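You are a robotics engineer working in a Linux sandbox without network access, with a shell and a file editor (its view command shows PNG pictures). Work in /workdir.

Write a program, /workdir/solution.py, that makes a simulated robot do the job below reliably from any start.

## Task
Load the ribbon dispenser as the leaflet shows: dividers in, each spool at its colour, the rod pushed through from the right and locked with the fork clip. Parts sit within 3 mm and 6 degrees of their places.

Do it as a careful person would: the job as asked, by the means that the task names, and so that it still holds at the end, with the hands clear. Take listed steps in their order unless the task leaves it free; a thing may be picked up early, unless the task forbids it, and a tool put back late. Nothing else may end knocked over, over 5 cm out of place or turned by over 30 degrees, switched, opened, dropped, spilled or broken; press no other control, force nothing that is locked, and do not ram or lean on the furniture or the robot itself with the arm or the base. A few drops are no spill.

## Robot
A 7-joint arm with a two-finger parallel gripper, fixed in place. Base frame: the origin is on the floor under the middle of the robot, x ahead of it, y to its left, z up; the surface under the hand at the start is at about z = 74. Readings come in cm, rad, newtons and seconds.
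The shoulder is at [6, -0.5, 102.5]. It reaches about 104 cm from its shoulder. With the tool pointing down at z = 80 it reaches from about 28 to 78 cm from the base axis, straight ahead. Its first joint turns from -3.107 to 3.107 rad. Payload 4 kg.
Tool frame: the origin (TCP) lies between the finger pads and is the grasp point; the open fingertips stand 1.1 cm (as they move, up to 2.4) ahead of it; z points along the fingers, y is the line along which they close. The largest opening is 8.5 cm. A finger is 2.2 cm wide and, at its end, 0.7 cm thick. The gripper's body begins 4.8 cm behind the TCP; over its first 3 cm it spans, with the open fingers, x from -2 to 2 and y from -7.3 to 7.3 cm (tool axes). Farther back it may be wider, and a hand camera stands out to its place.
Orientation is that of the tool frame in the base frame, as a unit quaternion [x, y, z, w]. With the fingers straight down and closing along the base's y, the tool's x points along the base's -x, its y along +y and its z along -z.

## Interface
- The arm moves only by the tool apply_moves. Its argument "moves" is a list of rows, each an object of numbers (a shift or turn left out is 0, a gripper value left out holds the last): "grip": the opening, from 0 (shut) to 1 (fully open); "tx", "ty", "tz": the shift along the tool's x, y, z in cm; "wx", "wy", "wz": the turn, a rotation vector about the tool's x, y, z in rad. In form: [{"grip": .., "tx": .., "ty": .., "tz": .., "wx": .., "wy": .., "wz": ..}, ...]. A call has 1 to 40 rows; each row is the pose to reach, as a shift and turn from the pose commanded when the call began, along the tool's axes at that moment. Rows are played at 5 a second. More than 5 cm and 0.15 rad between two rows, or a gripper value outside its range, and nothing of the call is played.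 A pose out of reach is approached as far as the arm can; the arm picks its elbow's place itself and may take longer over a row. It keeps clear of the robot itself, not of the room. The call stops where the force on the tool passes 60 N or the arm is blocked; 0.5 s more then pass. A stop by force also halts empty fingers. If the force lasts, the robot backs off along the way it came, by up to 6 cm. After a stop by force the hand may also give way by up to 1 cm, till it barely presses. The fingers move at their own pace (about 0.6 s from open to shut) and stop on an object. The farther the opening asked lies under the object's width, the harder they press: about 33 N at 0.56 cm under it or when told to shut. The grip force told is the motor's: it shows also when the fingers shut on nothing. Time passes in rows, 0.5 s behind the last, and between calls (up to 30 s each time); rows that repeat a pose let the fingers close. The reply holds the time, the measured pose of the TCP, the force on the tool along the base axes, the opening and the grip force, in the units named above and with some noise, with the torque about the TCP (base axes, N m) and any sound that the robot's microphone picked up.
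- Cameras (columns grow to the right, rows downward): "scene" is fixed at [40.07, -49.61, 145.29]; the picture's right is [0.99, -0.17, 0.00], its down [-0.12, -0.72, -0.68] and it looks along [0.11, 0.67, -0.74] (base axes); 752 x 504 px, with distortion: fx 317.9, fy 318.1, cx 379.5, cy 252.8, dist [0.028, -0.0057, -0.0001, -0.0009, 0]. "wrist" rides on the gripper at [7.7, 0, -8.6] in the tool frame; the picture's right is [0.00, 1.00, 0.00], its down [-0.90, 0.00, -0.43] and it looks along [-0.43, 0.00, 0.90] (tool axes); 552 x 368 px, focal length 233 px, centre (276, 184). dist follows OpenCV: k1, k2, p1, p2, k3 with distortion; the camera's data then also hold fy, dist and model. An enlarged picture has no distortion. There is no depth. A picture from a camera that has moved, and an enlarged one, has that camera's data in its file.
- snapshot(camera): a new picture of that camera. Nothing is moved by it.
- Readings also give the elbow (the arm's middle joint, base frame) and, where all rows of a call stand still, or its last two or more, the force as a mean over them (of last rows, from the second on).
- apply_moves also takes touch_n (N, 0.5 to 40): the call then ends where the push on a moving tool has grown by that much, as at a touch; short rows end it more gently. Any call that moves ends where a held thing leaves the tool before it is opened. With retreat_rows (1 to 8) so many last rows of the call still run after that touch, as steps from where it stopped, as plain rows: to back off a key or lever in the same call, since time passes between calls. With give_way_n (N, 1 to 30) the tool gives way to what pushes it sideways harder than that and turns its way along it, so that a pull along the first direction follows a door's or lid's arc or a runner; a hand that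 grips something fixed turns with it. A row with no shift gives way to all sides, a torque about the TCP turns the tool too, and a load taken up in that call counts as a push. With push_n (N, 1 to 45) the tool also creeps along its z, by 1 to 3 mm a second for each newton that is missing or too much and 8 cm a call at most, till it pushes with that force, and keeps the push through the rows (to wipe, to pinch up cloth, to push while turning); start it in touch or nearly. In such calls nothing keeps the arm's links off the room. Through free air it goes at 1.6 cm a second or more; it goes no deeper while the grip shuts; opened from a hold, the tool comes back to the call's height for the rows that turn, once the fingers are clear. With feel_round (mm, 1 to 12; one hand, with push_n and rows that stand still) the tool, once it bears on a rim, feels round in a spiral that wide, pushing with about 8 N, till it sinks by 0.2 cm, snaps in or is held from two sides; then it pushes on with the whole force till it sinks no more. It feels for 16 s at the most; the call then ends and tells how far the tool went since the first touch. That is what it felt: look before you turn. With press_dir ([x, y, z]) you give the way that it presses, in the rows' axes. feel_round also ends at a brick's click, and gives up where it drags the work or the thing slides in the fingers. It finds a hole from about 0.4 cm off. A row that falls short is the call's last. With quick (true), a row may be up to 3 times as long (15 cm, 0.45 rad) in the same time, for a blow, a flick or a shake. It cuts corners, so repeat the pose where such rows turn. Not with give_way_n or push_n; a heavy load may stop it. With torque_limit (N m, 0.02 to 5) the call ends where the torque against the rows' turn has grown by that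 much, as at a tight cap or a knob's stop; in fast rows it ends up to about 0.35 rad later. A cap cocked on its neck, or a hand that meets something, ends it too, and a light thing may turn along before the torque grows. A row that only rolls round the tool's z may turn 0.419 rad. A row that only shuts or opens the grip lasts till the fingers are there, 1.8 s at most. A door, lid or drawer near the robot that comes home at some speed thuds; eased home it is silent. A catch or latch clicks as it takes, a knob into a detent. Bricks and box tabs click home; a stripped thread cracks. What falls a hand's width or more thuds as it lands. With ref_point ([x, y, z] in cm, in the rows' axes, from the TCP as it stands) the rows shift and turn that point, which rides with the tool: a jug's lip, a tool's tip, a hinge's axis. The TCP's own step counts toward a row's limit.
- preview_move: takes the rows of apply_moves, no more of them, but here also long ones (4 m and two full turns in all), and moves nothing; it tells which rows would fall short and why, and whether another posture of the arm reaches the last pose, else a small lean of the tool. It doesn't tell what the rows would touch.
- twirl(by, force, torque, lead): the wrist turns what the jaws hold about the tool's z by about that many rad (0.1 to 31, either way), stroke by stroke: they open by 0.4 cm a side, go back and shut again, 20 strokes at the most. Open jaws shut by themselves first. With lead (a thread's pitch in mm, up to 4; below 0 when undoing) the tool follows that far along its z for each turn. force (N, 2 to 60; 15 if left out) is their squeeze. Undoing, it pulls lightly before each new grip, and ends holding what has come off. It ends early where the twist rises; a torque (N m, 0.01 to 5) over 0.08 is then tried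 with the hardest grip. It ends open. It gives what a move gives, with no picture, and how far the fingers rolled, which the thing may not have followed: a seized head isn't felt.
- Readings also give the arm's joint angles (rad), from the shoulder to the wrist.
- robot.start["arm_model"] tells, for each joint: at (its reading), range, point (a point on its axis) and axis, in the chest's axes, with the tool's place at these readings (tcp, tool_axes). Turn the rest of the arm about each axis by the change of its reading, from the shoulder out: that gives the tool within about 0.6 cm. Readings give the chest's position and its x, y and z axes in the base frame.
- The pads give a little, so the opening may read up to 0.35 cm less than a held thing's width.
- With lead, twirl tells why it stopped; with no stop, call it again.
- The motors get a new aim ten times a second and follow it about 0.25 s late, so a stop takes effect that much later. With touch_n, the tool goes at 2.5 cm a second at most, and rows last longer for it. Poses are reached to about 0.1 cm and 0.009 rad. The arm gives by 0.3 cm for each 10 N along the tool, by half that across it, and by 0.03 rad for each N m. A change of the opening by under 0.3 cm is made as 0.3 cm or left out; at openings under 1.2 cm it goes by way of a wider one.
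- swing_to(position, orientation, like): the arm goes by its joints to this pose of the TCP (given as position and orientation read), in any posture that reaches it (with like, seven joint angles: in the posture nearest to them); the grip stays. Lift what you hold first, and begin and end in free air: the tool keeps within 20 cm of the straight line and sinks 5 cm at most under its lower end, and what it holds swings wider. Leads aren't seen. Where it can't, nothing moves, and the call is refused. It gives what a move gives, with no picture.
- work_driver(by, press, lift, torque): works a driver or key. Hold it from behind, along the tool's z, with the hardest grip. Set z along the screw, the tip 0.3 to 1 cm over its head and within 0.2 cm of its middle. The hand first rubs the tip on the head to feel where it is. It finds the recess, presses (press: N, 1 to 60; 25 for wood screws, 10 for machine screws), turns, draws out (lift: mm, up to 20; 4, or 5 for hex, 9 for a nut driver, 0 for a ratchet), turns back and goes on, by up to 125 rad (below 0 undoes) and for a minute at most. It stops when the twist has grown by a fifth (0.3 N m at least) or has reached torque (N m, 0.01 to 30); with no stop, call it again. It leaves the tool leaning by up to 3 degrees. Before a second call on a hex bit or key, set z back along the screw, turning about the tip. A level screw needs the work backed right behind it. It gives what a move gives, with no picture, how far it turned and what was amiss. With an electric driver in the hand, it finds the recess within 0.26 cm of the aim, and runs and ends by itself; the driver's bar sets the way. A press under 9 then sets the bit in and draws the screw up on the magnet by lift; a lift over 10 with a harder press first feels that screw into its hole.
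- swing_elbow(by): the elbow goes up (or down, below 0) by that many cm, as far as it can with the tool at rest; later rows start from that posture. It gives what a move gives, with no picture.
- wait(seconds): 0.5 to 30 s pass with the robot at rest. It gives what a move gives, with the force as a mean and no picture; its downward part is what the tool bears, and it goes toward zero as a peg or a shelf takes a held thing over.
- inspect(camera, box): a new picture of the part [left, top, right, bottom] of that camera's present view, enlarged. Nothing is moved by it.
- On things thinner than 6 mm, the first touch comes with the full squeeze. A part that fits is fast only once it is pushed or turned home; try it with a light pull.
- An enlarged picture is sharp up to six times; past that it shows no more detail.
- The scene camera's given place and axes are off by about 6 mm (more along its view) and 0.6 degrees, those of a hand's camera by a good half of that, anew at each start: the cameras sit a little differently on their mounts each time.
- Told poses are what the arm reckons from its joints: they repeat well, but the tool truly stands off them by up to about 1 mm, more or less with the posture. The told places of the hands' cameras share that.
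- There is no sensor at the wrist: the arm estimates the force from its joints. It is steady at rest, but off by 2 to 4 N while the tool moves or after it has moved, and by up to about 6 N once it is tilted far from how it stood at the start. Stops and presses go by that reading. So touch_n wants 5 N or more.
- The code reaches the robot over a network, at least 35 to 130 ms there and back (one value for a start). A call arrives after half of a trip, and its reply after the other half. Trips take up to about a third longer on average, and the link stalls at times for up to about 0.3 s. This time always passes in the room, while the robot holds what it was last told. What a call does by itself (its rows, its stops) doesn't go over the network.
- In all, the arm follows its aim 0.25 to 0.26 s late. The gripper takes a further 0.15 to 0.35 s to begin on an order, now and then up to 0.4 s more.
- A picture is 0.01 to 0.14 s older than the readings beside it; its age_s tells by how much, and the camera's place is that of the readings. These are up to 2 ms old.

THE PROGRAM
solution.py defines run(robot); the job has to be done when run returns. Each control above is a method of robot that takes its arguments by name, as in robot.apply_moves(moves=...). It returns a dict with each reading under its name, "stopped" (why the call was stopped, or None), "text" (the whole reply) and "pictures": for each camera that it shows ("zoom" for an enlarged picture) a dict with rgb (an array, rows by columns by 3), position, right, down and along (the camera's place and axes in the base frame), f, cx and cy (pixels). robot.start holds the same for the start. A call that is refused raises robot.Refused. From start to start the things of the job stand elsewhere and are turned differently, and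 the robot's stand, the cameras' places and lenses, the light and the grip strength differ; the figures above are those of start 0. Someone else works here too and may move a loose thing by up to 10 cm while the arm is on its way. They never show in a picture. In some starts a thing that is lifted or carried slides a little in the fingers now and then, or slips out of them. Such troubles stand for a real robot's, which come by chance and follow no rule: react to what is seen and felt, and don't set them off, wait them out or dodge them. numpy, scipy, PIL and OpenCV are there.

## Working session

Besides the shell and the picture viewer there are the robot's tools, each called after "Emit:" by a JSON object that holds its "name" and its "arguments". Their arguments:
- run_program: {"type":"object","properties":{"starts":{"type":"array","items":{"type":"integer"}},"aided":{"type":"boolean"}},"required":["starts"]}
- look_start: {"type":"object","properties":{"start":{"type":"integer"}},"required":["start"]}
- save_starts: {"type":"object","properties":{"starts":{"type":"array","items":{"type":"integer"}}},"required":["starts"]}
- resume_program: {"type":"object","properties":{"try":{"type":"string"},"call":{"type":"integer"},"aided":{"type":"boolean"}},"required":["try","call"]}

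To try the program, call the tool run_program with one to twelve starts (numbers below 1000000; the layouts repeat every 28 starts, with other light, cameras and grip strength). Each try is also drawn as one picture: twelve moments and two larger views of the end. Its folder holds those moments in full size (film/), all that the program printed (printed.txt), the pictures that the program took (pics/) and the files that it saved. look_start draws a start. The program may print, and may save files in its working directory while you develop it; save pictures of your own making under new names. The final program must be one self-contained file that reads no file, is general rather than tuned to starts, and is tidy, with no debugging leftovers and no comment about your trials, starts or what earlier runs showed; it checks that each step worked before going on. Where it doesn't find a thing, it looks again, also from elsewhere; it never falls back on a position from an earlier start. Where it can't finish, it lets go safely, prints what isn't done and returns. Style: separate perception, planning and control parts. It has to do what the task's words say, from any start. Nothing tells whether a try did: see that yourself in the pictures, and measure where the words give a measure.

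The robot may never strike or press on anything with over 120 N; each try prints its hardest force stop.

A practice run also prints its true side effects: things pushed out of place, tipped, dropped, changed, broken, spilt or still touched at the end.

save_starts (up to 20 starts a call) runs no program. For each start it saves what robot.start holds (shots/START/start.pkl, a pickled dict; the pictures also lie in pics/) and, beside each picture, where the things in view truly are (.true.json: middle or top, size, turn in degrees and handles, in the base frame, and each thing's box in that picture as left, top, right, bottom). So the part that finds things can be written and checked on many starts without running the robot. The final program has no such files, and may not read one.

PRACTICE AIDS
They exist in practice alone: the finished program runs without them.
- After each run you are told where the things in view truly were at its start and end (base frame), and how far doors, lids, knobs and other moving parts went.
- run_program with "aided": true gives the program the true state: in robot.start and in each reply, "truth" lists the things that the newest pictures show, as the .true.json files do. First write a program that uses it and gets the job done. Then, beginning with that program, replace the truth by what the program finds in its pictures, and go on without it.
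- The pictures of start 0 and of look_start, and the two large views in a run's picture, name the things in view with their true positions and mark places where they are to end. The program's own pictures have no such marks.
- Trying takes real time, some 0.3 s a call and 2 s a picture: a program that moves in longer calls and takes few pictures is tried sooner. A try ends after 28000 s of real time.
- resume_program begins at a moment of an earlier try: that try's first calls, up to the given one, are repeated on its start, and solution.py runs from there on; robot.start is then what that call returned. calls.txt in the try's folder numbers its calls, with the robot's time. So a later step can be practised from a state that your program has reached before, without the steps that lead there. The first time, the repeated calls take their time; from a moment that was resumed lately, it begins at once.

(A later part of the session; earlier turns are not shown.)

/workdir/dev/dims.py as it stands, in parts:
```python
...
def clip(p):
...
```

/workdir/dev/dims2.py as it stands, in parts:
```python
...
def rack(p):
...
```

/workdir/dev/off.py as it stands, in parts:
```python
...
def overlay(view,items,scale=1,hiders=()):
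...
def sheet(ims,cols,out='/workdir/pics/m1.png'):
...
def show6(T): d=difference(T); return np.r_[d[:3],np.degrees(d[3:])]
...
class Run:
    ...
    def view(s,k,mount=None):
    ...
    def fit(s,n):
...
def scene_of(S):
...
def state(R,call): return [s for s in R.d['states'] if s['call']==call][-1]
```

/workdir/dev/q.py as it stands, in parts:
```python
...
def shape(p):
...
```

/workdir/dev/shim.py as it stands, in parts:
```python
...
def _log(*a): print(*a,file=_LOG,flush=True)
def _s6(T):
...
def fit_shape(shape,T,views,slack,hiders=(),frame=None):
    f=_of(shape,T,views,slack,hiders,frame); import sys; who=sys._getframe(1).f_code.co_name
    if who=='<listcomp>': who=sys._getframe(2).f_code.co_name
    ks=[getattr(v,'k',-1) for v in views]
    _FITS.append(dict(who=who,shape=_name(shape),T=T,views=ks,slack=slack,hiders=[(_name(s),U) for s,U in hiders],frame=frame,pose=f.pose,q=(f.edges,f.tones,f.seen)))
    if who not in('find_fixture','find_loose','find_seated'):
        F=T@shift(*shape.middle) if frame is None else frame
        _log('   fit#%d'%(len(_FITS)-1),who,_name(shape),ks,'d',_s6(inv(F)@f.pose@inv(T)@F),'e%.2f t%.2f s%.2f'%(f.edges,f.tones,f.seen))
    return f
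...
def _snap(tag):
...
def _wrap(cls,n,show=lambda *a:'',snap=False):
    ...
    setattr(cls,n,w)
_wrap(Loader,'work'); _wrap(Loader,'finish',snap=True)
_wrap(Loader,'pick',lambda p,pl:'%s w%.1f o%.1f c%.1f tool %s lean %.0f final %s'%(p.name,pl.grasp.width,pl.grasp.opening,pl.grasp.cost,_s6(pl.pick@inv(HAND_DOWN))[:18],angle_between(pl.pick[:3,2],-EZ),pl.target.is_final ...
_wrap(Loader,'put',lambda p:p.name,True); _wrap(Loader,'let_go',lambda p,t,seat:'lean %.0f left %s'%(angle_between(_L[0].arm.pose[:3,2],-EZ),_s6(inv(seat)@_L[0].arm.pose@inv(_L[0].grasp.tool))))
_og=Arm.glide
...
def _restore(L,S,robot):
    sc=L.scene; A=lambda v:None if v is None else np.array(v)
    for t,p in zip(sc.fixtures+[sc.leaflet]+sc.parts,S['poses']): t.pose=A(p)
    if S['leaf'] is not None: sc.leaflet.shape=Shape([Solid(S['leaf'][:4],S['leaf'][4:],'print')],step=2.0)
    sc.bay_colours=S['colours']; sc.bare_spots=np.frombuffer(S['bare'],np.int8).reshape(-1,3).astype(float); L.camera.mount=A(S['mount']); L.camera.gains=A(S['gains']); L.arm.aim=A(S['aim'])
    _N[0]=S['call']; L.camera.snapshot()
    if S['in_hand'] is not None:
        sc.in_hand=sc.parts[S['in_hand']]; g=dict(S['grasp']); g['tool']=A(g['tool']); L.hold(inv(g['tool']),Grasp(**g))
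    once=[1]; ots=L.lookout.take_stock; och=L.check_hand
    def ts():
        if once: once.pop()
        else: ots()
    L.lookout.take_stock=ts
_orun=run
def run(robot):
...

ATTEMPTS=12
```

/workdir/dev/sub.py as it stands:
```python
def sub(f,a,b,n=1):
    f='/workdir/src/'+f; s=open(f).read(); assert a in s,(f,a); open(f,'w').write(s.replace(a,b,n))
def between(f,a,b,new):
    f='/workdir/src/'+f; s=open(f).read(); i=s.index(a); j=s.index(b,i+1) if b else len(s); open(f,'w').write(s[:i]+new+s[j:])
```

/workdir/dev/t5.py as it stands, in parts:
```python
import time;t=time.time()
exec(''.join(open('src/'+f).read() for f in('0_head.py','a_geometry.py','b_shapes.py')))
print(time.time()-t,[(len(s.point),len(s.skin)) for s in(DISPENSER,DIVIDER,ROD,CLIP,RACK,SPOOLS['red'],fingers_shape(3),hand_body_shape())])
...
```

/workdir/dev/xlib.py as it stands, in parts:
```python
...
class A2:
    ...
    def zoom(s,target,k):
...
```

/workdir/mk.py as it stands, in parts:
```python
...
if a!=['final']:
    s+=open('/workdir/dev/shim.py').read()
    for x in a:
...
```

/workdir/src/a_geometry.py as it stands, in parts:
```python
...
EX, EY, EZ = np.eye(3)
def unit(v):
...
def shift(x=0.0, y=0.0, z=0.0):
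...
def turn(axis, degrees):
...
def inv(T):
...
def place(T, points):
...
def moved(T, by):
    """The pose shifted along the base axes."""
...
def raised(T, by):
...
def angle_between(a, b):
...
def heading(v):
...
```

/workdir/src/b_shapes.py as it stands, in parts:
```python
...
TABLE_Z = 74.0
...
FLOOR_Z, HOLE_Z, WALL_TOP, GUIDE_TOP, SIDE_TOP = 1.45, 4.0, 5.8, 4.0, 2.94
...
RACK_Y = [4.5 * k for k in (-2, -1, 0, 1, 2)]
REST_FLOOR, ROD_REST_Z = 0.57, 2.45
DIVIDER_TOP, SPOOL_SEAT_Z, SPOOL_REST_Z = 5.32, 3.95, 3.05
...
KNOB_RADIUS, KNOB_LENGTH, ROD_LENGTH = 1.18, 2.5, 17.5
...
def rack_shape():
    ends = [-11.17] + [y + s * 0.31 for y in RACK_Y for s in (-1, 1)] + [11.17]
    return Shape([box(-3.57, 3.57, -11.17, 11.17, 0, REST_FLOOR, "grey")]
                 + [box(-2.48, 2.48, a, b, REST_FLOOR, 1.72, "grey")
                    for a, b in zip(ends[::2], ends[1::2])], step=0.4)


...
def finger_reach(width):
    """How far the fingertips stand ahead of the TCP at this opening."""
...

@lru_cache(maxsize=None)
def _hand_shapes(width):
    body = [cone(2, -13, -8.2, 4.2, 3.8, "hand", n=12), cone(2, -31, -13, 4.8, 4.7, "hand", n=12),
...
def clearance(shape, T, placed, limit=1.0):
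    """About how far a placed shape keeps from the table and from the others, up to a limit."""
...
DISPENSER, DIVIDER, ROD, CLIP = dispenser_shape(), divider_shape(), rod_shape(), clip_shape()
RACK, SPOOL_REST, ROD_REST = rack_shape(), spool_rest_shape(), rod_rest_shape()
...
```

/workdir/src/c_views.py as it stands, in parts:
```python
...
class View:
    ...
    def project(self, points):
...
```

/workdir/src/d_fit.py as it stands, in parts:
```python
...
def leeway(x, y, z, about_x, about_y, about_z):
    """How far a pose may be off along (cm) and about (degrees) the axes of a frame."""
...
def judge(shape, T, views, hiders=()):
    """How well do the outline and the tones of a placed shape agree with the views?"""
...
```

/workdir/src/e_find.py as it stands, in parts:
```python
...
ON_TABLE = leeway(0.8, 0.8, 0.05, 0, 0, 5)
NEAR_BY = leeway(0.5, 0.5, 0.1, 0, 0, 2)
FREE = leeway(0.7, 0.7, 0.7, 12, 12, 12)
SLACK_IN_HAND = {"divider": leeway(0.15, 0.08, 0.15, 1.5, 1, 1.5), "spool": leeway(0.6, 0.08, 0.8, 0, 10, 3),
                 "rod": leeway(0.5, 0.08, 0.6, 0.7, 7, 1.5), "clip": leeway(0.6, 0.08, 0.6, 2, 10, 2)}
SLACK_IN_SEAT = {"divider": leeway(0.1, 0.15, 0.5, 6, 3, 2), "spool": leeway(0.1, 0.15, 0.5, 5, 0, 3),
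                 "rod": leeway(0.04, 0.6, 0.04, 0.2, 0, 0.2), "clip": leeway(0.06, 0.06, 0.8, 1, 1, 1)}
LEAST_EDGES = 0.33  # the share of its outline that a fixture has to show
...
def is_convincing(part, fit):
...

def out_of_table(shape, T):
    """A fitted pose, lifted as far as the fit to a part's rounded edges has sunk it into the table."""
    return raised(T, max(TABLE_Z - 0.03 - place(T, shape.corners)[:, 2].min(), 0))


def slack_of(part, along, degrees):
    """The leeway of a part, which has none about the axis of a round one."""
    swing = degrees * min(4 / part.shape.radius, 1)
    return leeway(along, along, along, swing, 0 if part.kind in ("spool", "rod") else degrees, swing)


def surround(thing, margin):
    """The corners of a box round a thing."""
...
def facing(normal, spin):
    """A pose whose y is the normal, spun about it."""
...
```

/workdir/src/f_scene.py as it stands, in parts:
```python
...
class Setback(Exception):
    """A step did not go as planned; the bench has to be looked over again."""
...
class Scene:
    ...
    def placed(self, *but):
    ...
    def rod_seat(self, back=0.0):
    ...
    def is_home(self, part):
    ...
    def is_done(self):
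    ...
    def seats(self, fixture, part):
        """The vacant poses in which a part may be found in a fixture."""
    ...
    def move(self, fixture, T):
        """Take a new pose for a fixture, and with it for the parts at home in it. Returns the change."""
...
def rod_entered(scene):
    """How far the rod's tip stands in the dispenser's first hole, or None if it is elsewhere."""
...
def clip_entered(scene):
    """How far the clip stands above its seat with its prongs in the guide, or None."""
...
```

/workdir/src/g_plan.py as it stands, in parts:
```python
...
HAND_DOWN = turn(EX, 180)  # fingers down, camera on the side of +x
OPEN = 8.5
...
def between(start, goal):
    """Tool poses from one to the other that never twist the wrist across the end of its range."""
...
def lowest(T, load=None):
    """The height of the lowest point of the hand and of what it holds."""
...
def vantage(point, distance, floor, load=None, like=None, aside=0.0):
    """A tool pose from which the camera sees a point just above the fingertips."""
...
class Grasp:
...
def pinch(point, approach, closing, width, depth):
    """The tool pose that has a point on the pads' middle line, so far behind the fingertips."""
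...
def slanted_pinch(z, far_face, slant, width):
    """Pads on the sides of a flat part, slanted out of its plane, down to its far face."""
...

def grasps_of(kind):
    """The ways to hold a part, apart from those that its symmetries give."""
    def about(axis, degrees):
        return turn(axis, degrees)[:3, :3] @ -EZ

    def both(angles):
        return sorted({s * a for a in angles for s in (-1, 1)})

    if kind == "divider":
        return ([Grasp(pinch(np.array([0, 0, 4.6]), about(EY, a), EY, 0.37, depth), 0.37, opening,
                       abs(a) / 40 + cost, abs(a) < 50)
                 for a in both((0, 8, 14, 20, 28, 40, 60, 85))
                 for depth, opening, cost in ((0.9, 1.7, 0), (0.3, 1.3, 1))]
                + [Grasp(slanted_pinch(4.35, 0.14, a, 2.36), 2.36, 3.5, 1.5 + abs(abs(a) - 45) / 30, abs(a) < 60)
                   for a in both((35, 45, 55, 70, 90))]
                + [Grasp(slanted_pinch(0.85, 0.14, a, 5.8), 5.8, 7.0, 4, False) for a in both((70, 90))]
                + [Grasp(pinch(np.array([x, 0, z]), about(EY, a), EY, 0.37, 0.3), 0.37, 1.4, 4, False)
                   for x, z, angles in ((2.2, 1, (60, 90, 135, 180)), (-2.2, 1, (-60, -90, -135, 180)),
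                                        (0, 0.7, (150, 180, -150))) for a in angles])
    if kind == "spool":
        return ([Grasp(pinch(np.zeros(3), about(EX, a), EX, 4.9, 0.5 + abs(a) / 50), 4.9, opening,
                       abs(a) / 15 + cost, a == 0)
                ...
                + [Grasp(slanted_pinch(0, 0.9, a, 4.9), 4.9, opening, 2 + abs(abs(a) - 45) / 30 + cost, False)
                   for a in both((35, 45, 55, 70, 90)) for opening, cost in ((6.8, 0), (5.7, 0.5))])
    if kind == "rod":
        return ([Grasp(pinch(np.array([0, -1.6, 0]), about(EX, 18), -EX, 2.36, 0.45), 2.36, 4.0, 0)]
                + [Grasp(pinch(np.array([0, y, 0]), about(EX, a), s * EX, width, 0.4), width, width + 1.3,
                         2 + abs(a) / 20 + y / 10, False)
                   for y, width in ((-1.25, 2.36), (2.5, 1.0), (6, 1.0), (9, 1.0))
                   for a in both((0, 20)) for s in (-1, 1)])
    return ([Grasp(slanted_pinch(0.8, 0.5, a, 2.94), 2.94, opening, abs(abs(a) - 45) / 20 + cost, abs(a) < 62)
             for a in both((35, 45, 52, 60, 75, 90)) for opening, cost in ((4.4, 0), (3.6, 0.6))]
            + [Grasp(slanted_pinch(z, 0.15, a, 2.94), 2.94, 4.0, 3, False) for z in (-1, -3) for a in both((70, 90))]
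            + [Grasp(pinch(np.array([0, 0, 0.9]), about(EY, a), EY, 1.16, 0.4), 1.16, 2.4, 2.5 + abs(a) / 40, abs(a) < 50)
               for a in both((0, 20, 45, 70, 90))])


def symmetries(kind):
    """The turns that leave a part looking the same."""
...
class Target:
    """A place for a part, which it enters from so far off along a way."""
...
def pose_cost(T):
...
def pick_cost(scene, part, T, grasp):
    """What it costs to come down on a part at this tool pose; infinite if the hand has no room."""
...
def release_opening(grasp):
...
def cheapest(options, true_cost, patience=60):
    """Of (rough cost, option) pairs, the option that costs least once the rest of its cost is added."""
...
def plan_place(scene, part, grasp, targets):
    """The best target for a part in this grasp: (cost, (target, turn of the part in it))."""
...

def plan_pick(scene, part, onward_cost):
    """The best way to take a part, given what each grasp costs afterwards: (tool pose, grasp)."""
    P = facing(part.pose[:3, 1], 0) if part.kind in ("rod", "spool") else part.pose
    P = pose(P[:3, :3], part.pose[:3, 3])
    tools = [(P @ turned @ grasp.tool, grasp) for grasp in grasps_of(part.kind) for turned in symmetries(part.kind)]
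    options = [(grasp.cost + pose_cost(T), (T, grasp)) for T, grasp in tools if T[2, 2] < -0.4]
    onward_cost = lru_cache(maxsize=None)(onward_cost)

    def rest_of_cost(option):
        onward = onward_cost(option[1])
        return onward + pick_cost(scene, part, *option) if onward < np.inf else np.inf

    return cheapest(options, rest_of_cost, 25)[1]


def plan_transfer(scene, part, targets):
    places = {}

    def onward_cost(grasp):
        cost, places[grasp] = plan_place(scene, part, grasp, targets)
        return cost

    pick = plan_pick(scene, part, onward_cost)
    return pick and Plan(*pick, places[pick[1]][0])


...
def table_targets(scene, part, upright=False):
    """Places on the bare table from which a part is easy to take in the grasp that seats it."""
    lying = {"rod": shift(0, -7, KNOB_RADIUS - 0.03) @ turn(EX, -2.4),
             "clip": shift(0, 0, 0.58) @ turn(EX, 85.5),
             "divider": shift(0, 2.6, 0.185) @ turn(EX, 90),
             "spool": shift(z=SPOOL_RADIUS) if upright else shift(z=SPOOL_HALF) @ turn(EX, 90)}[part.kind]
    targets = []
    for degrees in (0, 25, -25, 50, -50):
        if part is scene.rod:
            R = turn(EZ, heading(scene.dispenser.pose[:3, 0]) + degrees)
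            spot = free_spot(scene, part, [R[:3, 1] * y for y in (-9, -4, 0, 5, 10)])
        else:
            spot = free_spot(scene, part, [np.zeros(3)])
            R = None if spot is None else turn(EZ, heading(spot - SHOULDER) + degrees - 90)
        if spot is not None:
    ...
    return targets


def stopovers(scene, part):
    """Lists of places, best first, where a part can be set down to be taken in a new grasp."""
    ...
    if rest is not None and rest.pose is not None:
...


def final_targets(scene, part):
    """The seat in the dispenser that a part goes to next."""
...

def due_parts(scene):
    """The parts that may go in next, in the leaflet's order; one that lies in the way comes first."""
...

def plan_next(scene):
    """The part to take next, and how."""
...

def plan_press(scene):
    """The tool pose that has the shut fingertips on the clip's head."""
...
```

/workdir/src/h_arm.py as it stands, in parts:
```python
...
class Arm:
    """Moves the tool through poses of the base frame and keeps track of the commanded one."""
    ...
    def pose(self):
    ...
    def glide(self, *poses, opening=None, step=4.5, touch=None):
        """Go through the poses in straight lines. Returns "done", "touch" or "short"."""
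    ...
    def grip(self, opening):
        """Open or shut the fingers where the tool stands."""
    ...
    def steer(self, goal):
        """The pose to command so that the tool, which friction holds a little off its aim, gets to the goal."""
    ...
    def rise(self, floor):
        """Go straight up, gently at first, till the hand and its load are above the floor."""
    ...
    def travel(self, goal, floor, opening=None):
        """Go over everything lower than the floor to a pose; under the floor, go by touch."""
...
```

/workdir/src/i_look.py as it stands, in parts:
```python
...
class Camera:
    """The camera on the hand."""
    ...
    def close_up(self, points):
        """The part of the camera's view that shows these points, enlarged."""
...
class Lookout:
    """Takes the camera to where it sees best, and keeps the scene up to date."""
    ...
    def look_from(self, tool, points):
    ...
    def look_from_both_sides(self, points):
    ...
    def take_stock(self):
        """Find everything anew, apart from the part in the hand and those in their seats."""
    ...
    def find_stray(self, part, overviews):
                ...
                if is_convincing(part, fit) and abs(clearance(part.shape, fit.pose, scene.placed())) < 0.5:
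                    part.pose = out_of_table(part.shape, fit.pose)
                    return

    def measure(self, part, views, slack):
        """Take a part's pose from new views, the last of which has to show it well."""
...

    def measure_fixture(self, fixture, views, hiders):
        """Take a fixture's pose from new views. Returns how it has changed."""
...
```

```bash
cd /workdir && cat > /tmp/a.py <<'E'
exec(open('/workdir/dev/off.py').read())
ims=[]
for run,n in (('016_start27',496),('016_start20',243)):
    R=Run(run); f=R.fit(n); T=f['pose']
    yaw=heading(-T[:3,2]); flat=shift(T[0,3],T[1,3],74+.58-.0)@turn(EZ,yaw-90)@turn(EX,85.5)
    print(show6(T),show6(flat),place(flat,CLIP.corners)[:,2].min(), place(T,CLIP.corners)[:,2].min())
    for vs in ([f['vs'][0]],[f['vs'][1]],f['vs']):
        g=fit_shape(CLIP,flat,vs,leeway(.5,.5,0,0,0,3),[],shift(*place(flat,CLIP.middle))); print('  ',show6(g.pose),g.edges)
    for v in f['vs']:
        im=overlay(v,[(CLIP,g.pose)],2); c=(v.project(place(g.pose,CLIP.middle))*2).astype(int); ims.append(im[max(c[1]-230,0):c[1]+230,max(c[0]-200,0):c[0]+200])
sheet(ims,4)
E
python3 /tmp/a.py
```

```text
[ 56.47 -14.21  74.2   57.95 -78.75 -79.37] [ 56.47 -14.21  74.58  58.8  -76.16 -82.39] 74.00178794643479 73.55813886138294
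   [ 56.49 -14.12  74.58  58.72 -76.26 -82.5 ] 0.5605574382116686
   [ 56.53 -14.21  74.58  58.58 -76.45 -82.7 ] 0.7717414323286146
   [ 56.49 -14.21  74.58  58.7  -76.29 -82.53] 0.5501826596836327
[ 52.08 -23.81  74.38  54.75 -86.9  -91.56] [ 52.08 -23.81  74.58  51.47 -84.9  -91.84] 74.00178794643479 73.75249362440825
   [ 52.04 -23.85  74.58  51.68 -84.66 -91.59] 0.5800984375348143
   [ 52.07 -23.82  74.58  51.63 -84.72 -91.65] 0.6453394591295644
   [ 52.05 -23.83  74.58  51.62 -84.74 -91.67] 0.5994107907730546
```

View /workdir/pics/m1.png

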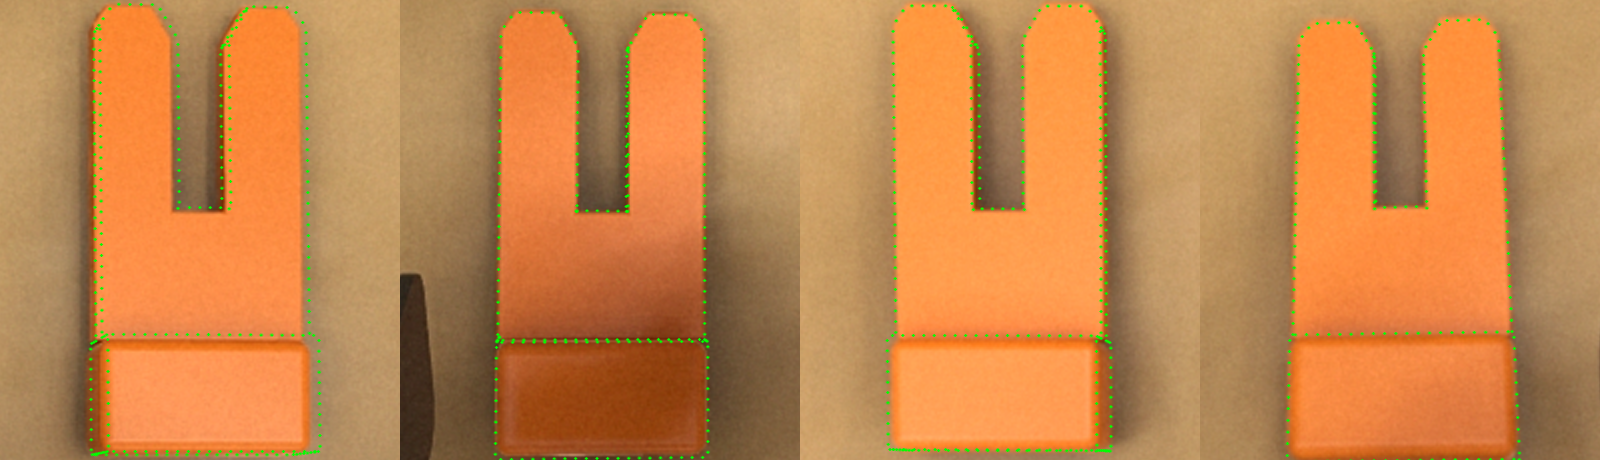

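```bash
cd /workdir && sed -n '/^pick @215/,$p' runs/016_start5/log.txt | grep -v "look_over\|find_fixture [ds]\|rod_rest" | cut -c1-130 | head -12; cat > /tmp/a.py <<'E'
exec(open('/workdir/dev/off.py').read())
R=Run('016_start5'); sc=scene_of(state(R,215))
v=R.view(75); f=R.fit(142)
ims=[overlay(R.view(k),[(CLIP,f['pose']),(RACK,sc.rack.pose)]) for k in (74,75)]
n=[k for k,g in enumerate(R.d['fits']) if g['who']=='find_loose'][-1]
ims+=[np.clip(v.image*255,0,255).astype(np.uint8) for v in R.fit(n)['vs'][:1]]
sheet(ims,3)
E
python3 /tmp/a.py
```

```text
pick @215 t308 clip w2.9 o4.0 c3.0 tool [68.65 15.58 76.76 lean 12 final False
   fit#141 measure clip [74] d [-0.01 -0.08 0.09 | 0.4 0.1 6.9] e0.83 t1.00 s1.00
   fit#142 measure clip [74, 75] d [-0.07 -0.25 -0.00 | 1.0 0.1 -1.8] e0.82 t1.00 s0.99
SETBACK @223 the part slipped out of the fingers
work @223 t323 
   find_fixture rack #150 [74.65 1.57 73.98 | 0.0 0.0 173.9] e0.67 t0.94 s0.67
   find_loose clip #173 [71.17 11.63 74.63 | 85.2 2.4 8.6] e0.69 t0.99 s1.00
pick @249 t356 clip w2.9 o4.0 c3.0 tool [70.64 14.77 76.59 lean 6 final False
   fit#174 measure clip [88] d [-0.06 -0.22 0.10 | -1.6 0.4 7.6] e0.76 t0.99 s1.00
   fit#175 measure clip [88, 89] d [0.05 -0.11 -0.12 | 1.4 -0.7 2.1] e0.71 t0.98 s1.00
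   fit#176 measure_held clip [90] d [0.03 -0.01 0.20 | -1.2 -0.4 0.5] e0.67 t0.95 s1.00
put @258 t372 clip
```

View /workdir/pics/m1.png

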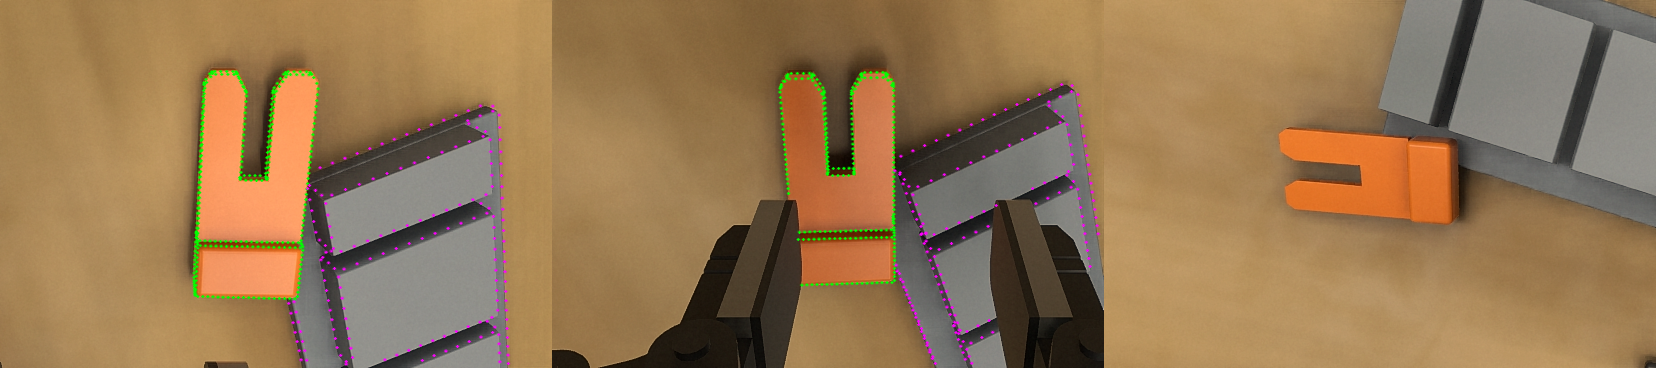

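```bash
cd /workdir && sed -n '216,226p' runs/016_start5/calls.txt | cut -c1-220; cp solution.py /tmp/solution_dev.py; cat > solution.py <<'E'
import numpy as np
def run(robot):
    def look():
        robot.inspect(camera='wrist',box=[186,150,366,270])
    def mv(rows,**k):
        r=robot.apply_moves(moves=rows,**k); print(r['position'],r['force'],r['width'],r['gripper_force'],r['stopped']); look()
    s=robot.start; print(s['position'],s['force'],s['width']); look()
    mv([{'grip':0.}])
    mv([{'tz':-0.3}])
    mv([{'tz':-0.5}])
    mv([{'tz':-1}])
    mv([{'tz':-2}])
E
```

```text
216 314.4 s apply_moves
217 315.4 s apply_moves
218 315.4 s inspect
219 316.7 s apply_moves
220 319.0 s apply_moves
221 319.0 s inspect
222 321.8 s apply_moves
223 323.1 s apply_moves
224 325.0 s apply_moves
225 326.6 s apply_moves
226 329.5 s apply_moves
```

Emit:
{"name": "resume_program", "arguments": {"try": "016_start5", "call": 222}}

```text
start 5: the program ran to its end; ended at 326 s after 11 calls; force stops 0; side effects: none; picture: runs/017_start5/film.png
truly, at the start (base frame, cm): white ribbon dispenser middle [61.6, -8.4, 76.9], turned -90.0 degrees; red ribbon spool middle [49.4, 4.8, 77.1], turned -164.0 degrees; yellow ribbon spool middle [44.9, 20.3, 77.1], turned -164.0 degrees; green ribbon spool middle [50.9, -0.4, 77.1], turned -164.0 degrees; blue ribbon spool middle [46.4, 15.1, 77.1], turned -164.0 degrees; pink ribbon spool middle [47.9, 9.9, 77.1], turned -164.0 degrees; black divider middle [72.9, 6.7, 77.3], turned -88.0 degrees; black divider middle [73.0, 2.2, 77.3], turned -88.0 degrees; black divider middle [73.1, -2.3, 77.3], turned -88.0 degrees; black divider middle [73.3, -6.8, 77.3], turned -88.0 degrees; orange fork clip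 middle [68.6, 13.9, 74.8], turned -36.0 degrees; spindle rod middle [46.9, -17.0, 76.5], turned 38.0 degrees; spool rest middle [47.9, 9.9, 74.6], turned -74.0 degrees; rod rest middle [46.3, -16.1, 75.4], turned -52.0 degrees; divider rest middle [73.0, 2.2, 74.9], turned -88.0 degrees
truly, at the end (base frame, cm): white ribbon dispenser middle [61.5, -8.4, 76.9], turned -90.0 degrees; red ribbon spool middle [61.6, -2.9, 78.0], turned -180.0 degrees; yellow ribbon spool middle [61.5, -5.8, 78.0], turned 1.0 degrees; green ribbon spool middle [61.5, -8.5, 78.0], turned 180.0 degrees; blue ribbon spool middle [61.5, -11.4, 78.0], turned -179.0 degrees; pink ribbon spool middle [61.6, -14.2, 78.0], turned 0.0 degrees; black divider middle [61.6, -10.1, 78.2], turned -90.0 degrees; black divider middle [61.6, -12.9, 78.2], turned -90.0 degrees; black divider middle [61.6, -4.4, 78.2], turned -89.0 degrees; black divider middle [61.5, -7.2, 78.2], turned -90.0 degrees; orange fork clip middle [71.1, 13.4, 74.8], turned -10.0 degrees; spindle rod middle [61.6, -8.9, 78.0], turned 0.0 degrees; divider rest middle [74.6, 1.5, 74.9], turned -96.0 degrees; spool rest middle [47.9, 9.9, 74.6], turned -74.0 degrees; leaflet middle [88.8, -5.9, 87.3], turned -91.0 degrees; rod rest middle [46.3, -16.1, 75.4], turned -52.0 degrees
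[68.57, 15.57, 76.91] [1.2, 0.5, 0.4] 4.06
[68.56, 15.55, 76.89] [1.0, -0.1, 0.1] 0.0 30.4 stopped in row 1: the held thing left the tool; the commanded pose is now the measured one
[68.45, 15.62, 77.18] [0.2, -0.2, -0.1] 0.0 31.2 None
[68.32, 15.66, 77.65] [1.5, 0.9, 0.5] 0.0 30.9 None
[68.09, 15.77, 78.56] [0.6, 0.5, -0.4] 0.0 30.4 None
[67.58, 15.99, 80.45] [2.0, -0.1, -0.4] 0.0 30.9 None
```

```bash
cd /workdir && cp /tmp/solution_dev.py solution.py; python3 mont.py pics/m1.png 3 n 1 $(ls runs/017_start5/pics/*zoom*.png | tail -6 | head -3) 2>&1 | tail -1; ls runs/017_start5/pics | tail -4
```

```text
266_zoom.json
266_zoom.png
268_zoom.json
268_zoom.png
```

```bash
cd /workdir && ls runs/017_start5/pics/*.png | tail -7; cat > /tmp/a.py <<'E'
exec(open('/workdir/dev/off.py').read())
fs=sorted(glob.glob('/workdir/runs/017_start5/pics/*zoom.png'))[-6:]
sheet([np.array(Image.open(f).convert('RGB')) for f in fs[:2]],2)
E
python3 /tmp/a.py
```

```text
runs/017_start5/pics/258_zoom.png
runs/017_start5/pics/260_zoom.png
runs/017_start5/pics/262_zoom.png
runs/017_start5/pics/264_zoom.png
runs/017_start5/pics/266_zoom.png
runs/017_start5/pics/268_zoom.png
```

View /workdir/pics/m1.png

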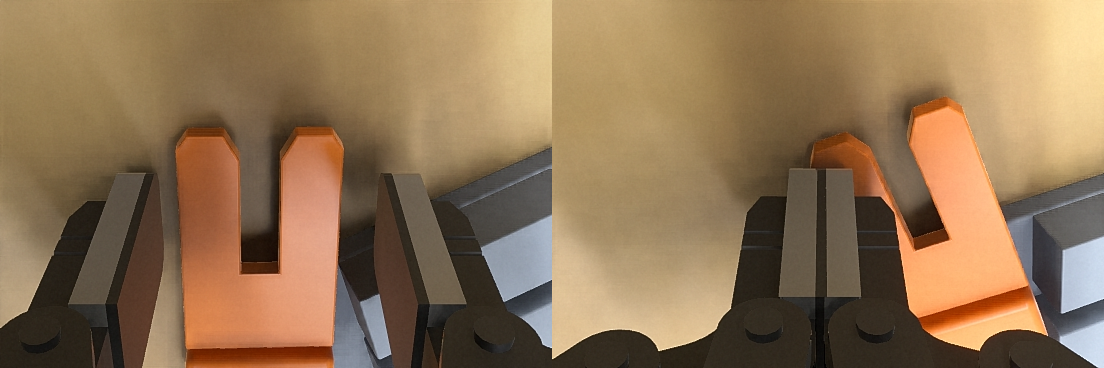

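```bash
cd /workdir && cat > /tmp/e.py <<'E'
exec(open('dev/sub.py').read())
# ---- grasps
between('g_plan.py','''        return ([Grasp(pinch(np.array([0, 0, 4.6])''','''                + [Grasp(slanted_pinch(4.35''','''        return ([Grasp(pinch(np.array([0, 0, z]), about(EY, a), EY, 0.37, depth), 0.37, opening,
                       abs(a) / 40 + cost, abs(a) < 50)
                 for a in both((0, 8, 14, 20, 28, 40, 60, 85))
                 for z, depth, opening, cost in ((4.1, 1.1, 1.7, 0), (4.6, 0.7, 1.5, 0.7), (4.6, 0.2, 1.3, 1.5))]
''')
between('g_plan.py','''    return ([Grasp(slanted_pinch(0.8, 0.5''','''            + [Grasp(pinch(np.array([0, 0, 0.9])''','''    return ([Grasp(slanted_pinch(z, 0.5, a, 2.94), 2.94, opening, abs(abs(a) - 45) / 20 + cost + z - 0.8, abs(a) < 62)
             for a in both((35, 40, 45, 52, 60, 75, 90)) for z in (0.8, 1.3) for opening, cost in ((4.4, 0), (3.6, 0.6))]
            + [Grasp(slanted_pinch(z, far_face, a, 2.94), 2.94, 4.0, cost, False)
               for z in (-1, -2.5, -3.7) for a in both((70, 90)) for far_face, cost in ((0.8, 3), (0.15, 4))]
''')
between('g_plan.py','def plan_pick','def plan_transfer','''def levelled(part):
    """The pose of a flat part that leans sideways, as if its raised side lay as low as the other."""
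    x, _, z = part.pose[:3, :3].T
    level = unit(np.cross(EZ, z))
    level *= np.sign(level @ x)
    return raised(pose(np.c_[level, np.cross(z, level), z], part.pose[:3, 3]), -abs(x[2]) * part.shape.high[0])


def pick_frames(part):
    """The frames in which to lay out a part's grasps, with their costs; level pads miss no thin edge."""
    if part.kind in ("rod", "spool"):
        return [(pose(facing(part.pose[:3, 1], 0)[:3, :3], part.pose[:3, 3]), 0)]
    if abs(part.pose[2, 1]) > 0.9 and abs(part.pose[2, 0]) > 0.06:
        return [(levelled(part), 0), (part.pose, 1.5)]
    return [(part.pose, 0)]


def plan_pick(scene, part, onward_cost):
    """The best way to take a part, given what each grasp costs afterwards: (tool pose, grasp)."""
    tools = [(P @ turned @ grasp.tool, grasp, cost) for P, cost in pick_frames(part)
             for grasp in grasps_of(part.kind) for turned in symmetries(part.kind)]
    options = [(cost + grasp.cost + pose_cost(T), (T, grasp)) for T, grasp, cost in tools if T[2, 2] < -0.4]
    onward_cost = lru_cache(maxsize=None)(onward_cost)

    def rest_of_cost(option):
        onward = onward_cost(option[1])
        return onward + pick_cost(scene, part, *option) if onward < np.inf else np.inf

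    return cheapest(options, rest_of_cost, 25)[1]


''')
sub('g_plan.py','def grasps_of(kind):','@lru_cache(maxsize=None)\ndef grasps_of(kind):')
sub('g_plan.py','for degrees in (0, 25, -25, 50, -50):','for degrees in (0, 25, -25, 50, -50, 90, -90):')
between('g_plan.py','def stopovers','def final_targets','''def rest_targets(scene, part):
    """The free places for a part in the rest that it came from."""
    rest = {"divider": scene.rack, "spool": scene.spool_rest}.get(part.kind)
    if rest is None or rest.pose is None:
        return []
    others = scene.placed(part, rest)
    return [Target(T, EZ, 2.5, rest) for T in scene.seats(rest, part)[::3]
            if clearance(part.shape, raised(T, 1.5), others, 1.8) > 1.5]


def leads_on(scene, part, target):
    """Could a part that is set down there be taken on to its seat?"""
    before, part.pose = part.pose, target.pose
    plan = plan_transfer(scene, part, final_targets(scene, part))
    part.pose = before
    return plan is not None


def stopovers(scene, part, use_rest=True):
    """Lists of places, best first, where a part can be set down to be taken in a better grasp."""
    if use_rest:
        yield [target for target in rest_targets(scene, part) if leads_on(scene, part, target)]
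    for upright in (True, False) if part.kind == "spool" else (False,):
        yield [target for target in table_targets(scene, part, upright) if leads_on(scene, part, target)]


''')
between('g_plan.py','def plan_next','def plan_press','''def plan_part(scene, part):
    """How to take a part to its seat, or else to a stopover."""
    for targets in chain([final_targets(scene, part)], stopovers(scene, part)):
        plan = plan_transfer(scene, part, targets)
        if plan:
            return plan
    return None


def next_part(scene):
    """The part to take next: one that can be reached, if there is such."""
    due = due_parts(scene)
    found = [part for part in due if part.pose is not None]
    if not found:
        raise Setback(f"the {due[0].name} was not found")
    return next((part for part in found[:-1] if plan_part(scene, part)), found[-1])


def plan_put(scene, part, grasp, misses):
    """Where the held part goes: its seat, after some misses a stopover, at last any bare spot."""
    first = [final_targets(scene, part)] if misses < 3 and part in due_parts(scene) else []
    for targets in chain(first, stopovers(scene, part, misses < 5), [table_targets(scene, part)]):
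        _, choice = plan_place(scene, part, grasp, targets)
        if choice:
            target, turned = choice
            return replace(target, pose=target.pose @ turned)
    raise Setback(f"there is no room for the {part.name}")


''')
# ---- perception
between('e_find.py','def out_of_table','def slack_of','''def grounded(shape, fit, views, hiders):
    """The fit of a part that lies on the table, whose height is known better than the views tell it."""
    height = place(fit.pose, shape.corners)[:, 2].min() - TABLE_Z
    if height > 0.25:
        return fit
    T = raised(fit.pose, -height)
    return fit_shape(shape, T, views, leeway(0.3, 0.3, 0, 0, 0, 2), hiders, shift(*place(T, shape.middle)))


''')
sub('e_find.py','NEAR_BY = leeway(0.5, 0.5, 0.1, 0, 0, 2)\n','''NEAR_BY = leeway(0.5, 0.5, 0.1, 0, 0, 2)
END_ON = leeway(0.4, 0.1, 0.3, 0, 0, 1.5)  # for the dispenser seen along its length
''')
sub('i_look.py','part.pose = out_of_table(part.shape, fit.pose)\n                    return','part.pose = grounded(part.shape, fit, views, scene.placed()).pose\n                    return')
between('i_look.py','    def measure(self','    def measure_fixture','''    def measure(self, part, views, slack, frame=None):
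        """Take a part's pose from new views, the last of which has to show it well."""
        others = self.scene.placed(part)
        fit = fit_shape(part.shape, part.pose, views, slack, others, frame)
        if not is_convincing(part, fit) or not is_convincing(part, judge(part.shape, fit.pose, views[-1:], others)):
            part.pose = None
            raise Setback(f"the {part.name} is not where it should be")
        part.pose = grounded(part.shape, fit, views, others).pose

    def size_up(self, part):
        """Measure a part from both sides, before its grasp is chosen. Returns the views."""
        views = [self.look_from(vantage(part.middle, 17, self.scene.floor, aside=aside * self.side), surround(part, 1.5))
                 for aside in (-5, 6)]
        self.measure(part, views, slack_of(part, 0.8, 8))
        return views

    def check(self, part, fixture, tool):
        """Look at a part that the hand has just left at this tool pose, and at what it sits in."""
        scene, T = self.scene, part.pose
        if part is scene.rod and fixture is scene.dispenser:
            views = self.look_from_both_sides(surround(fixture, 2.5))
        else:
            aside = vantage(place(tool, (0, 0, 2)), 17, scene.floor, like=tool, aside=5 * self.side)
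            views = [self.look_from(aside, surround(part, 1.5))]
        if fixture is not None:
            part.pose = self.measure_fixture(fixture, views, NEAR_BY) @ T
        self.measure(part, views, SLACK_IN_SEAT[part.kind] if fixture is scene.dispenser else slack_of(part, 0.6, 8))

    def measure_held(self, part, held, views):
        """Where a part sits in the tool's frame; as a rule the pads leave it free only in their plane."""
        tool = views[-1].tool
        pivot = tool @ shift(z=finger_reach(self.arm.width) - 0.8)
        fit = fit_shape(part.shape, tool @ held, views, SLACK_IN_HAND[part.kind], frame=pivot)
        if fit.edges < 0.5:
            askew = fit_shape(part.shape, fit.pose, views, SLACK_IN_HAND[part.kind] + ASKEW, frame=pivot)
            fit = askew if askew.edges > fit.edges + 0.1 else fit
        if not is_convincing(part, fit):
            raise Setback(f"the {part.name} does not sit in the fingers as it should")
        return inv(tool) @ fit.pose

''')
between('i_look.py','    def measure_fixture',None,'''    def measure_fixture(self, fixture, views, slack, hiders=()):
        """Take a fixture's pose from new views. Returns how it has changed."""
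        fit = fit_shape(fixture.shape, fixture.pose, views, slack, [*self.scene.placed(fixture), *hiders])
        if fit.edges < LEAST_EDGES:
            raise Setback(f"the {fixture.name} is not where it was")
        return self.scene.move(fixture, fit.pose)
''')
sub('e_find.py','SLACK_IN_SEAT =','ASKEW = leeway(0.4, 0.1, 0.4, 10, 10, 8)\nSLACK_IN_SEAT =')
E
python3 /tmp/e.py; cat > src/j_job.py <<'E'


# --------------------------------------------------------------------------
# Control: the job
# --------------------------------------------------------------------------

MOST_STEPS = 90
FEEL = 7  # N, the lightest touch that the arm tells from its own friction
OVERSHOOT = 0.8  # how far beyond a seat the hand aims, to end on a touch


class Loader:
    """Takes one part after the other to its seat in the dispenser."""

    def __init__(self, robot):
        self.arm, self.scene = Arm(robot), Scene()
        self.camera = Camera(robot, self.arm)
        self.lookout = Lookout(self.camera, self.arm, self.scene)
        self.grasp, self.misses, self.pressed, self.in_doubt = None, 0, False, True

    def step(self):
        """Do the next thing that the job needs. After a setback, that is to look the bench over."""
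        scene = self.scene
        try:
            if self.in_doubt:
                self.check_hand()
                self.lookout.take_stock()
            elif scene.in_hand is not None:
                self.put(scene.in_hand)
            elif due_parts(scene) == [scene.clip] and clip_entered(scene) and not self.pressed:
                self.press_clip()
            else:
                self.pick(next_part(scene))
            self.in_doubt = False
        except Setback as setback:
            print(f"Looking again: {setback}.")
            self.in_doubt = True

    def finish(self):
        """Set down what the hand still holds, and take the hand clear of the bench."""
        arm, scene = self.arm, self.scene
        self.check_hand()
        if scene.in_hand is not None:
            self.set_down(plan_put(scene, scene.in_hand, self.grasp, np.inf))
            scene.in_hand = None
            arm.grip(release_opening(self.grasp))
        arm.rise(scene.floor)
        arm.glide(raised(arm.aim, max(scene.floor + 10 - lowest(arm.aim), 0)))

    def check_hand(self):
        """Notice a part that has left the fingers, and open them if they are empty."""
        if self.scene.in_hand is not None and self.arm.width < self.grasp.width - 0.3:
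            self.scene.in_hand = None
        if self.scene.in_hand is None:
            self.arm.load = None
            self.arm.rise(self.scene.floor)
            self.arm.grip(OPEN)

    # Taking a part

    def pick(self, part):
        arm, scene = self.arm, self.scene
        views = self.lookout.size_up(part)
        plan = plan_part(scene, part)
        if plan is None:
            raise Setback(f"the {part.name} cannot be reached")
        grasp, tool = plan.grasp, inv(part.pose) @ plan.pick
        arm.travel(raised(plan.pick, 4.5), scene.floor, grasp.opening)
        views.append(self.camera.close_up(surround(part, 1.5)))
        self.lookout.measure(part, views, leeway(0.3, 0.3, 0.2, 0, 0, 2), shift(*part.middle))
        tool, entered = part.pose @ tool, rod_entered(scene) if part is scene.rod else None
        arm.glide(arm.steer(tool), touch=FEEL)
        if (arm.pose - tool)[2, 3] > 0.7:
            raise Setback(f"the fingers met something over the {part.name}")
        arm.grip(0)
        if abs(arm.width - grasp.width) > 0.3:
            arm.grip(grasp.opening)
            raise Setback(f"the fingers missed the {part.name}")
        part.pose, scene.in_hand, self.misses, self.pressed = None, part, 0, False
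        self.hold(inv(grasp.tool), grasp)
        if entered is not None:
            self.draw_rod_out(entered)
        arm.rise(scene.floor)
        self.look_at_held()

    def hold(self, held, grasp):
        self.grasp = replace(grasp, tool=inv(held))
        self.arm.load = place(held, self.scene.in_hand.shape.corners)

    def look_at_held(self, *more_views):
        part, held = self.scene.in_hand, inv(self.grasp.tool)
        view = self.camera.close_up(surround(replace(part, pose=self.arm.pose @ held), 1.5))
        self.hold(self.lookout.measure_held(part, held, [*more_views, view]), self.grasp)
        return view

    def draw_rod_out(self, entered):
        rod = self.arm.pose @ inv(self.grasp.tool)
        level = min((self.scene.rod_seat(ROD_LENGTH - entered) @ turned for turned in symmetries("rod")),
                    key=lambda T: angle_between(T[:3, 2], rod[:3, 2]))
        self.arm.glide(level @ self.grasp.tool, level @ shift(y=-entered - 1) @ self.grasp.tool, step=1.0)

    # Putting a part in its place

    def put(self, part):
        arm, scene = self.arm, self.scene
        target = plan_put(scene, part, self.grasp, self.misses)
        self.misses += 1
        if target.fixture is None:
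            self.set_down(target)
            return self.let_go(part, target, target.pose)
        arm.travel(moved(target.pose, target.way * target.standoff) @ self.grasp.tool, scene.floor)
        seat = self.line_up(part, target)
        insert = {"divider": self.lower_divider, "spool": self.lower_spool,
                  "rod": self.push_rod, "clip": self.slide_clip}[part.kind]
        if insert(seat, target) or not self.back_out(seat, target):
            self.let_go(part, target, seat)

    def set_down(self, target):
        """Lower the held part till it touches the table."""
        arm, tool = self.arm, target.pose @ self.grasp.tool
        arm.travel(raised(tool, self.scene.floor - lowest(tool, arm.load)), self.scene.floor)
        if arm.glide(raised(tool, target.standoff), touch=FEEL) == "done":
            arm.glide(raised(tool, -OVERSHOOT), step=0.4, touch=FEEL)

    def line_up(self, part, target):
        """Measure the held part and its fixture in the same pictures. Returns the part's seat."""
        wide = self.camera.close_up(surround(target.fixture, 1.0))
        close = self.look_at_held(wide)
        held = (part.shape, self.arm.pose @ inv(self.grasp.tool))
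        slack = END_ON if part is self.scene.rod else NEAR_BY
        return self.lookout.measure_fixture(target.fixture, [wide, close], slack, [held]) @ target.pose

    def short_of(self, seat, way):
        """How far the held part is from its seat, along the way by which it enters."""
        return (self.arm.pose - seat @ self.grasp.tool)[:3, 3] @ way

    def slide_in(self, seat, way, start, tolerance, sideways):
        """Go along a way to the seat; where the part catches, lift it off and try a little aside."""
        arm, goal = self.arm, seat @ self.grasp.tool
        arm.glide(arm.steer(moved(goal, way * start)), touch=FEEL)
        end, left = arm.steer(moved(goal, -OVERSHOOT * way)), np.inf
        offsets, offset = iter(sideways), np.zeros(3)
        while offset is not None:
            arm.glide(moved(end, offset), step=0.4, touch=FEEL)
            before, left = left, self.short_of(seat, way)
            if left < tolerance:
                return True
            if left > before - 0.15:
                back, offset = moved(arm.aim, 0.4 * way), next(offsets, None)
                if offset is not None:
                    arm.glide(back, moved(end, offset + way * ((back - end)[:3, 3] @ way)))
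        return False

    def lower(self, seat, start, tolerance):
        across, along = seat[:3, 0], seat[:3, 1]
        sideways = [along * y for y in (0.15, -0.15, 0.3, -0.3)] + [across * x for x in (0.3, -0.3)]
        return self.slide_in(seat, EZ, start, tolerance, sideways)

    def lower_divider(self, seat, target):
        """A divider is seen edge on, so only the touch tells if it has slid down in the fingers."""
        depth = SIDE_TOP - FLOOR_Z if target.is_final else RACK_TOP - REST_FLOOR
        if self.lower(seat, depth + 0.9, depth - 0.4):
            return True
        slid = min(self.short_of(seat, EZ), depth)
        self.hold(inv(self.grasp.tool) @ shift(z=-slid), self.grasp)
        return False

    def lower_spool(self, seat, target):
        return self.lower(seat, target.standoff - 0.9, 0.8)

    def push_rod(self, seat, target):
        across = self.scene.dispenser.pose[:3, 0]
        sideways = [0.2 * EZ, -0.2 * EZ, 0.2 * across, -0.2 * across]
        return self.slide_in(seat, -seat[:3, 1], target.standoff - 1, 0.3, sideways)

    def slide_clip(self, seat, target):
        """Lay the prongs against the end wall, then slide them down it into the guide."""
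        arm, outward = self.arm, target.fixture.pose[:3, 1]
        over_guide = raised(seat @ self.grasp.tool, GUIDE_TOP - FLOOR_Z + 0.7)
        arm.glide(arm.steer(moved(raised(over_guide, 2), 0.5 * outward)), touch=FEEL)
        arm.glide(arm.steer(moved(over_guide, 0.5 * outward)), touch=FEEL)
        arm.glide(arm.steer(moved(over_guide, -0.2 * outward)), step=0.15, touch=5)
        arm.glide(raised(arm.aim, -self.short_of(seat, EZ) - OVERSHOOT), step=0.3, touch=12)
        return self.short_of(seat, EZ) < GUIDE_TOP - FLOOR_Z - 0.5

    def back_out(self, seat, target):
        """Take a part that does not go in out again. Returns whether it came."""
        arm = self.arm
        return arm.glide(arm.steer(moved(seat, target.way * target.standoff) @ self.grasp.tool), step=1.5) == "done"

    def let_go(self, part, target, seat):
        """Open the fingers, take them off, and see that the part has stayed."""
        arm, scene = self.arm, self.scene
        stays_short = target.is_final and part.kind in ("rod", "clip")
        part.pose = moved(seat, target.way * max(self.short_of(seat, target.way), 0) * stays_short)
        tool, scene.in_hand = arm.pose, None
        arm.grip(release_opening(self.grasp))
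        arm.rise(scene.floor)
        self.lookout.check(part, target.fixture, tool)
        if target.is_final and not scene.is_home(part) and not (part is scene.clip and clip_entered(scene)):
            raise Setback(f"the {part.name} is not in its seat")

    def press_clip(self):
        """Push the clip home with the fingertips on its head."""
        arm, clip = self.arm, self.scene.clip
        tool, self.pressed = plan_press(self.scene), True
        arm.travel(raised(tool, 1.0), self.scene.floor, 0)
        arm.glide(arm.steer(tool), step=0.3, touch=FEEL)
        arm.glide(raised(arm.aim, -clip_entered(self.scene) - 3), step=0.3, touch=35)
        clip.pose = raised(clip.pose, (arm.pose - tool)[2, 3])
        arm.rise(self.scene.floor)
        self.lookout.check(clip, self.scene.dispenser, tool)


def run(robot):
    loader = Loader(robot)
    for _ in range(MOST_STEPS):
        if not loader.scene.is_done():
            loader.step()
    try:
        loader.finish()
    except Setback as setback:
        print(f"While leaving the bench: {setback}.")
    left = [part.name for part in loader.scene.parts if not loader.scene.is_home(part)]
    print("Not in place: " + ", ".join(left) + "." if left else "The dispenser is loaded and locked.")
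E
cat > /tmp/e.py <<'E'
exec(open('dev/sub.py').read())
sub('b_shapes.py','REST_FLOOR, ROD_REST_Z = 0.57, 2.45','REST_FLOOR, RACK_TOP, ROD_REST_Z = 0.57, 1.72, 2.45')
sub('b_shapes.py','REST_FLOOR, 1.72, "grey"','REST_FLOOR, RACK_TOP, "grey"')
s=open('dev/shim.py').read()
s=s.replace("_wrap(Loader,'work'); _wrap(Loader,'finish',snap=True)","_wrap(Lookout,'take_stock'); _wrap(Loader,'finish',snap=True); _wrap(Loader,'press_clip',snap=True)")
i=s.index("_wrap(Loader,'pick'"); j=s.index("_wrap(Loader,'put'")
s=s[:i]+'''_wrap(Loader,'pick',lambda p:p.name,True)
_opp=plan_part
def plan_part(sc,p):
    import sys; t=_tm.process_time(); pl=_opp(sc,p)
    if sys._getframe(1).f_code.co_name=='pick':
        _snap('plan')
        if pl: _log('   plan w%.1f o%.1f c%.1f tool %s lean %.0f final %s cpu %.1f'%(pl.grasp.width,pl.grasp.opening,pl.grasp.cost,_s6(pl.pick@inv(HAND_DOWN))[:18],angle_between(pl.pick[:3,2],-EZ),pl.target.is_final,_tm.process_time()-t))
    return pl
_onp=next_part
def next_part(sc):
    try: return _onp(sc)
    except Setback as e: _snap('next'); _log('SETBACK @%d'%_N[0],e); raise
'''+s[j:]
i=s.index("    once=[1]"); j=s.index("_orun=run")
s=s[:i]+"    L.in_doubt=False\n"+s[j:]
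s=s.replace("ATTEMPTS=12","MOST_STEPS=50")
s=s.replace("if who not in('find_fixture','find_loose','find_seated'):","if who not in('find_fixture','find_loose','find_seated','grounded'):")
open('dev/shim.py','w').write(s)
E
python3 /tmp/e.py; cat > /tmp/a.py <<'E'
exec(open('/workdir/dev/off.py').read())
def sh(pl): return None if pl is None else 'w%.1f o%.1f c%.1f lean %.0f slant %.0f final %s'%(pl.grasp.width,pl.grasp.opening,pl.grasp.cost,angle_between(pl.pick[:3,2],-EZ),angle_between(pl.grasp.tool[:3,2],-EZ),pl.target.is_final)
for run,call in (('016_start27',217),('016_start27',253),('016_start5',215),('016_start20',451)):
    R=Run(run); sc=scene_of(state(R,call)); t=time.time(); pl=plan_part(sc,sc.clip); print(run,call,sh(pl),'%.1fs'%(time.time()-t), show6(pl.pick@inv(HAND_DOWN)))
    if pl.target.is_final:
        c,(tg,tu)=plan_place(sc,sc.clip,pl.grasp,[pl.target]); T=tg.pose@tu@pl.grasp.tool; print('   place',round(c,2),(inv(sc.dispenser.pose)@T)[:3,[0,2]].T)
E
python3 /tmp/a.py
```

```text
016_start27 217 w2.9 o4.0 c4.0 lean 4 slant 90 final False 2.7s [ 71.86  18.    76.45  -4.33   2.94 111.53]
016_start27 253 w2.9 o4.4 c1.5 lean 12 slant 75 final False 2.4s [ 55.18 -13.71  76.7   -3.31 -11.19 -14.74]
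016_start5 215 w2.9 o3.6 c1.9 lean 28 slant 60 final True 0.9s [ 67.32  11.09  76.98   7.35 -29.13  74.93]
   place 2.29 [[ 0.    0.5  -0.87]
 [ 0.   -0.87 -0.5 ]]
016_start20 451 w2.9 o4.4 c2.2 lean 8 slant 90 final False 3.1s [ 73.52   7.01  76.5   -6.9   -6.33 -99.39]
```

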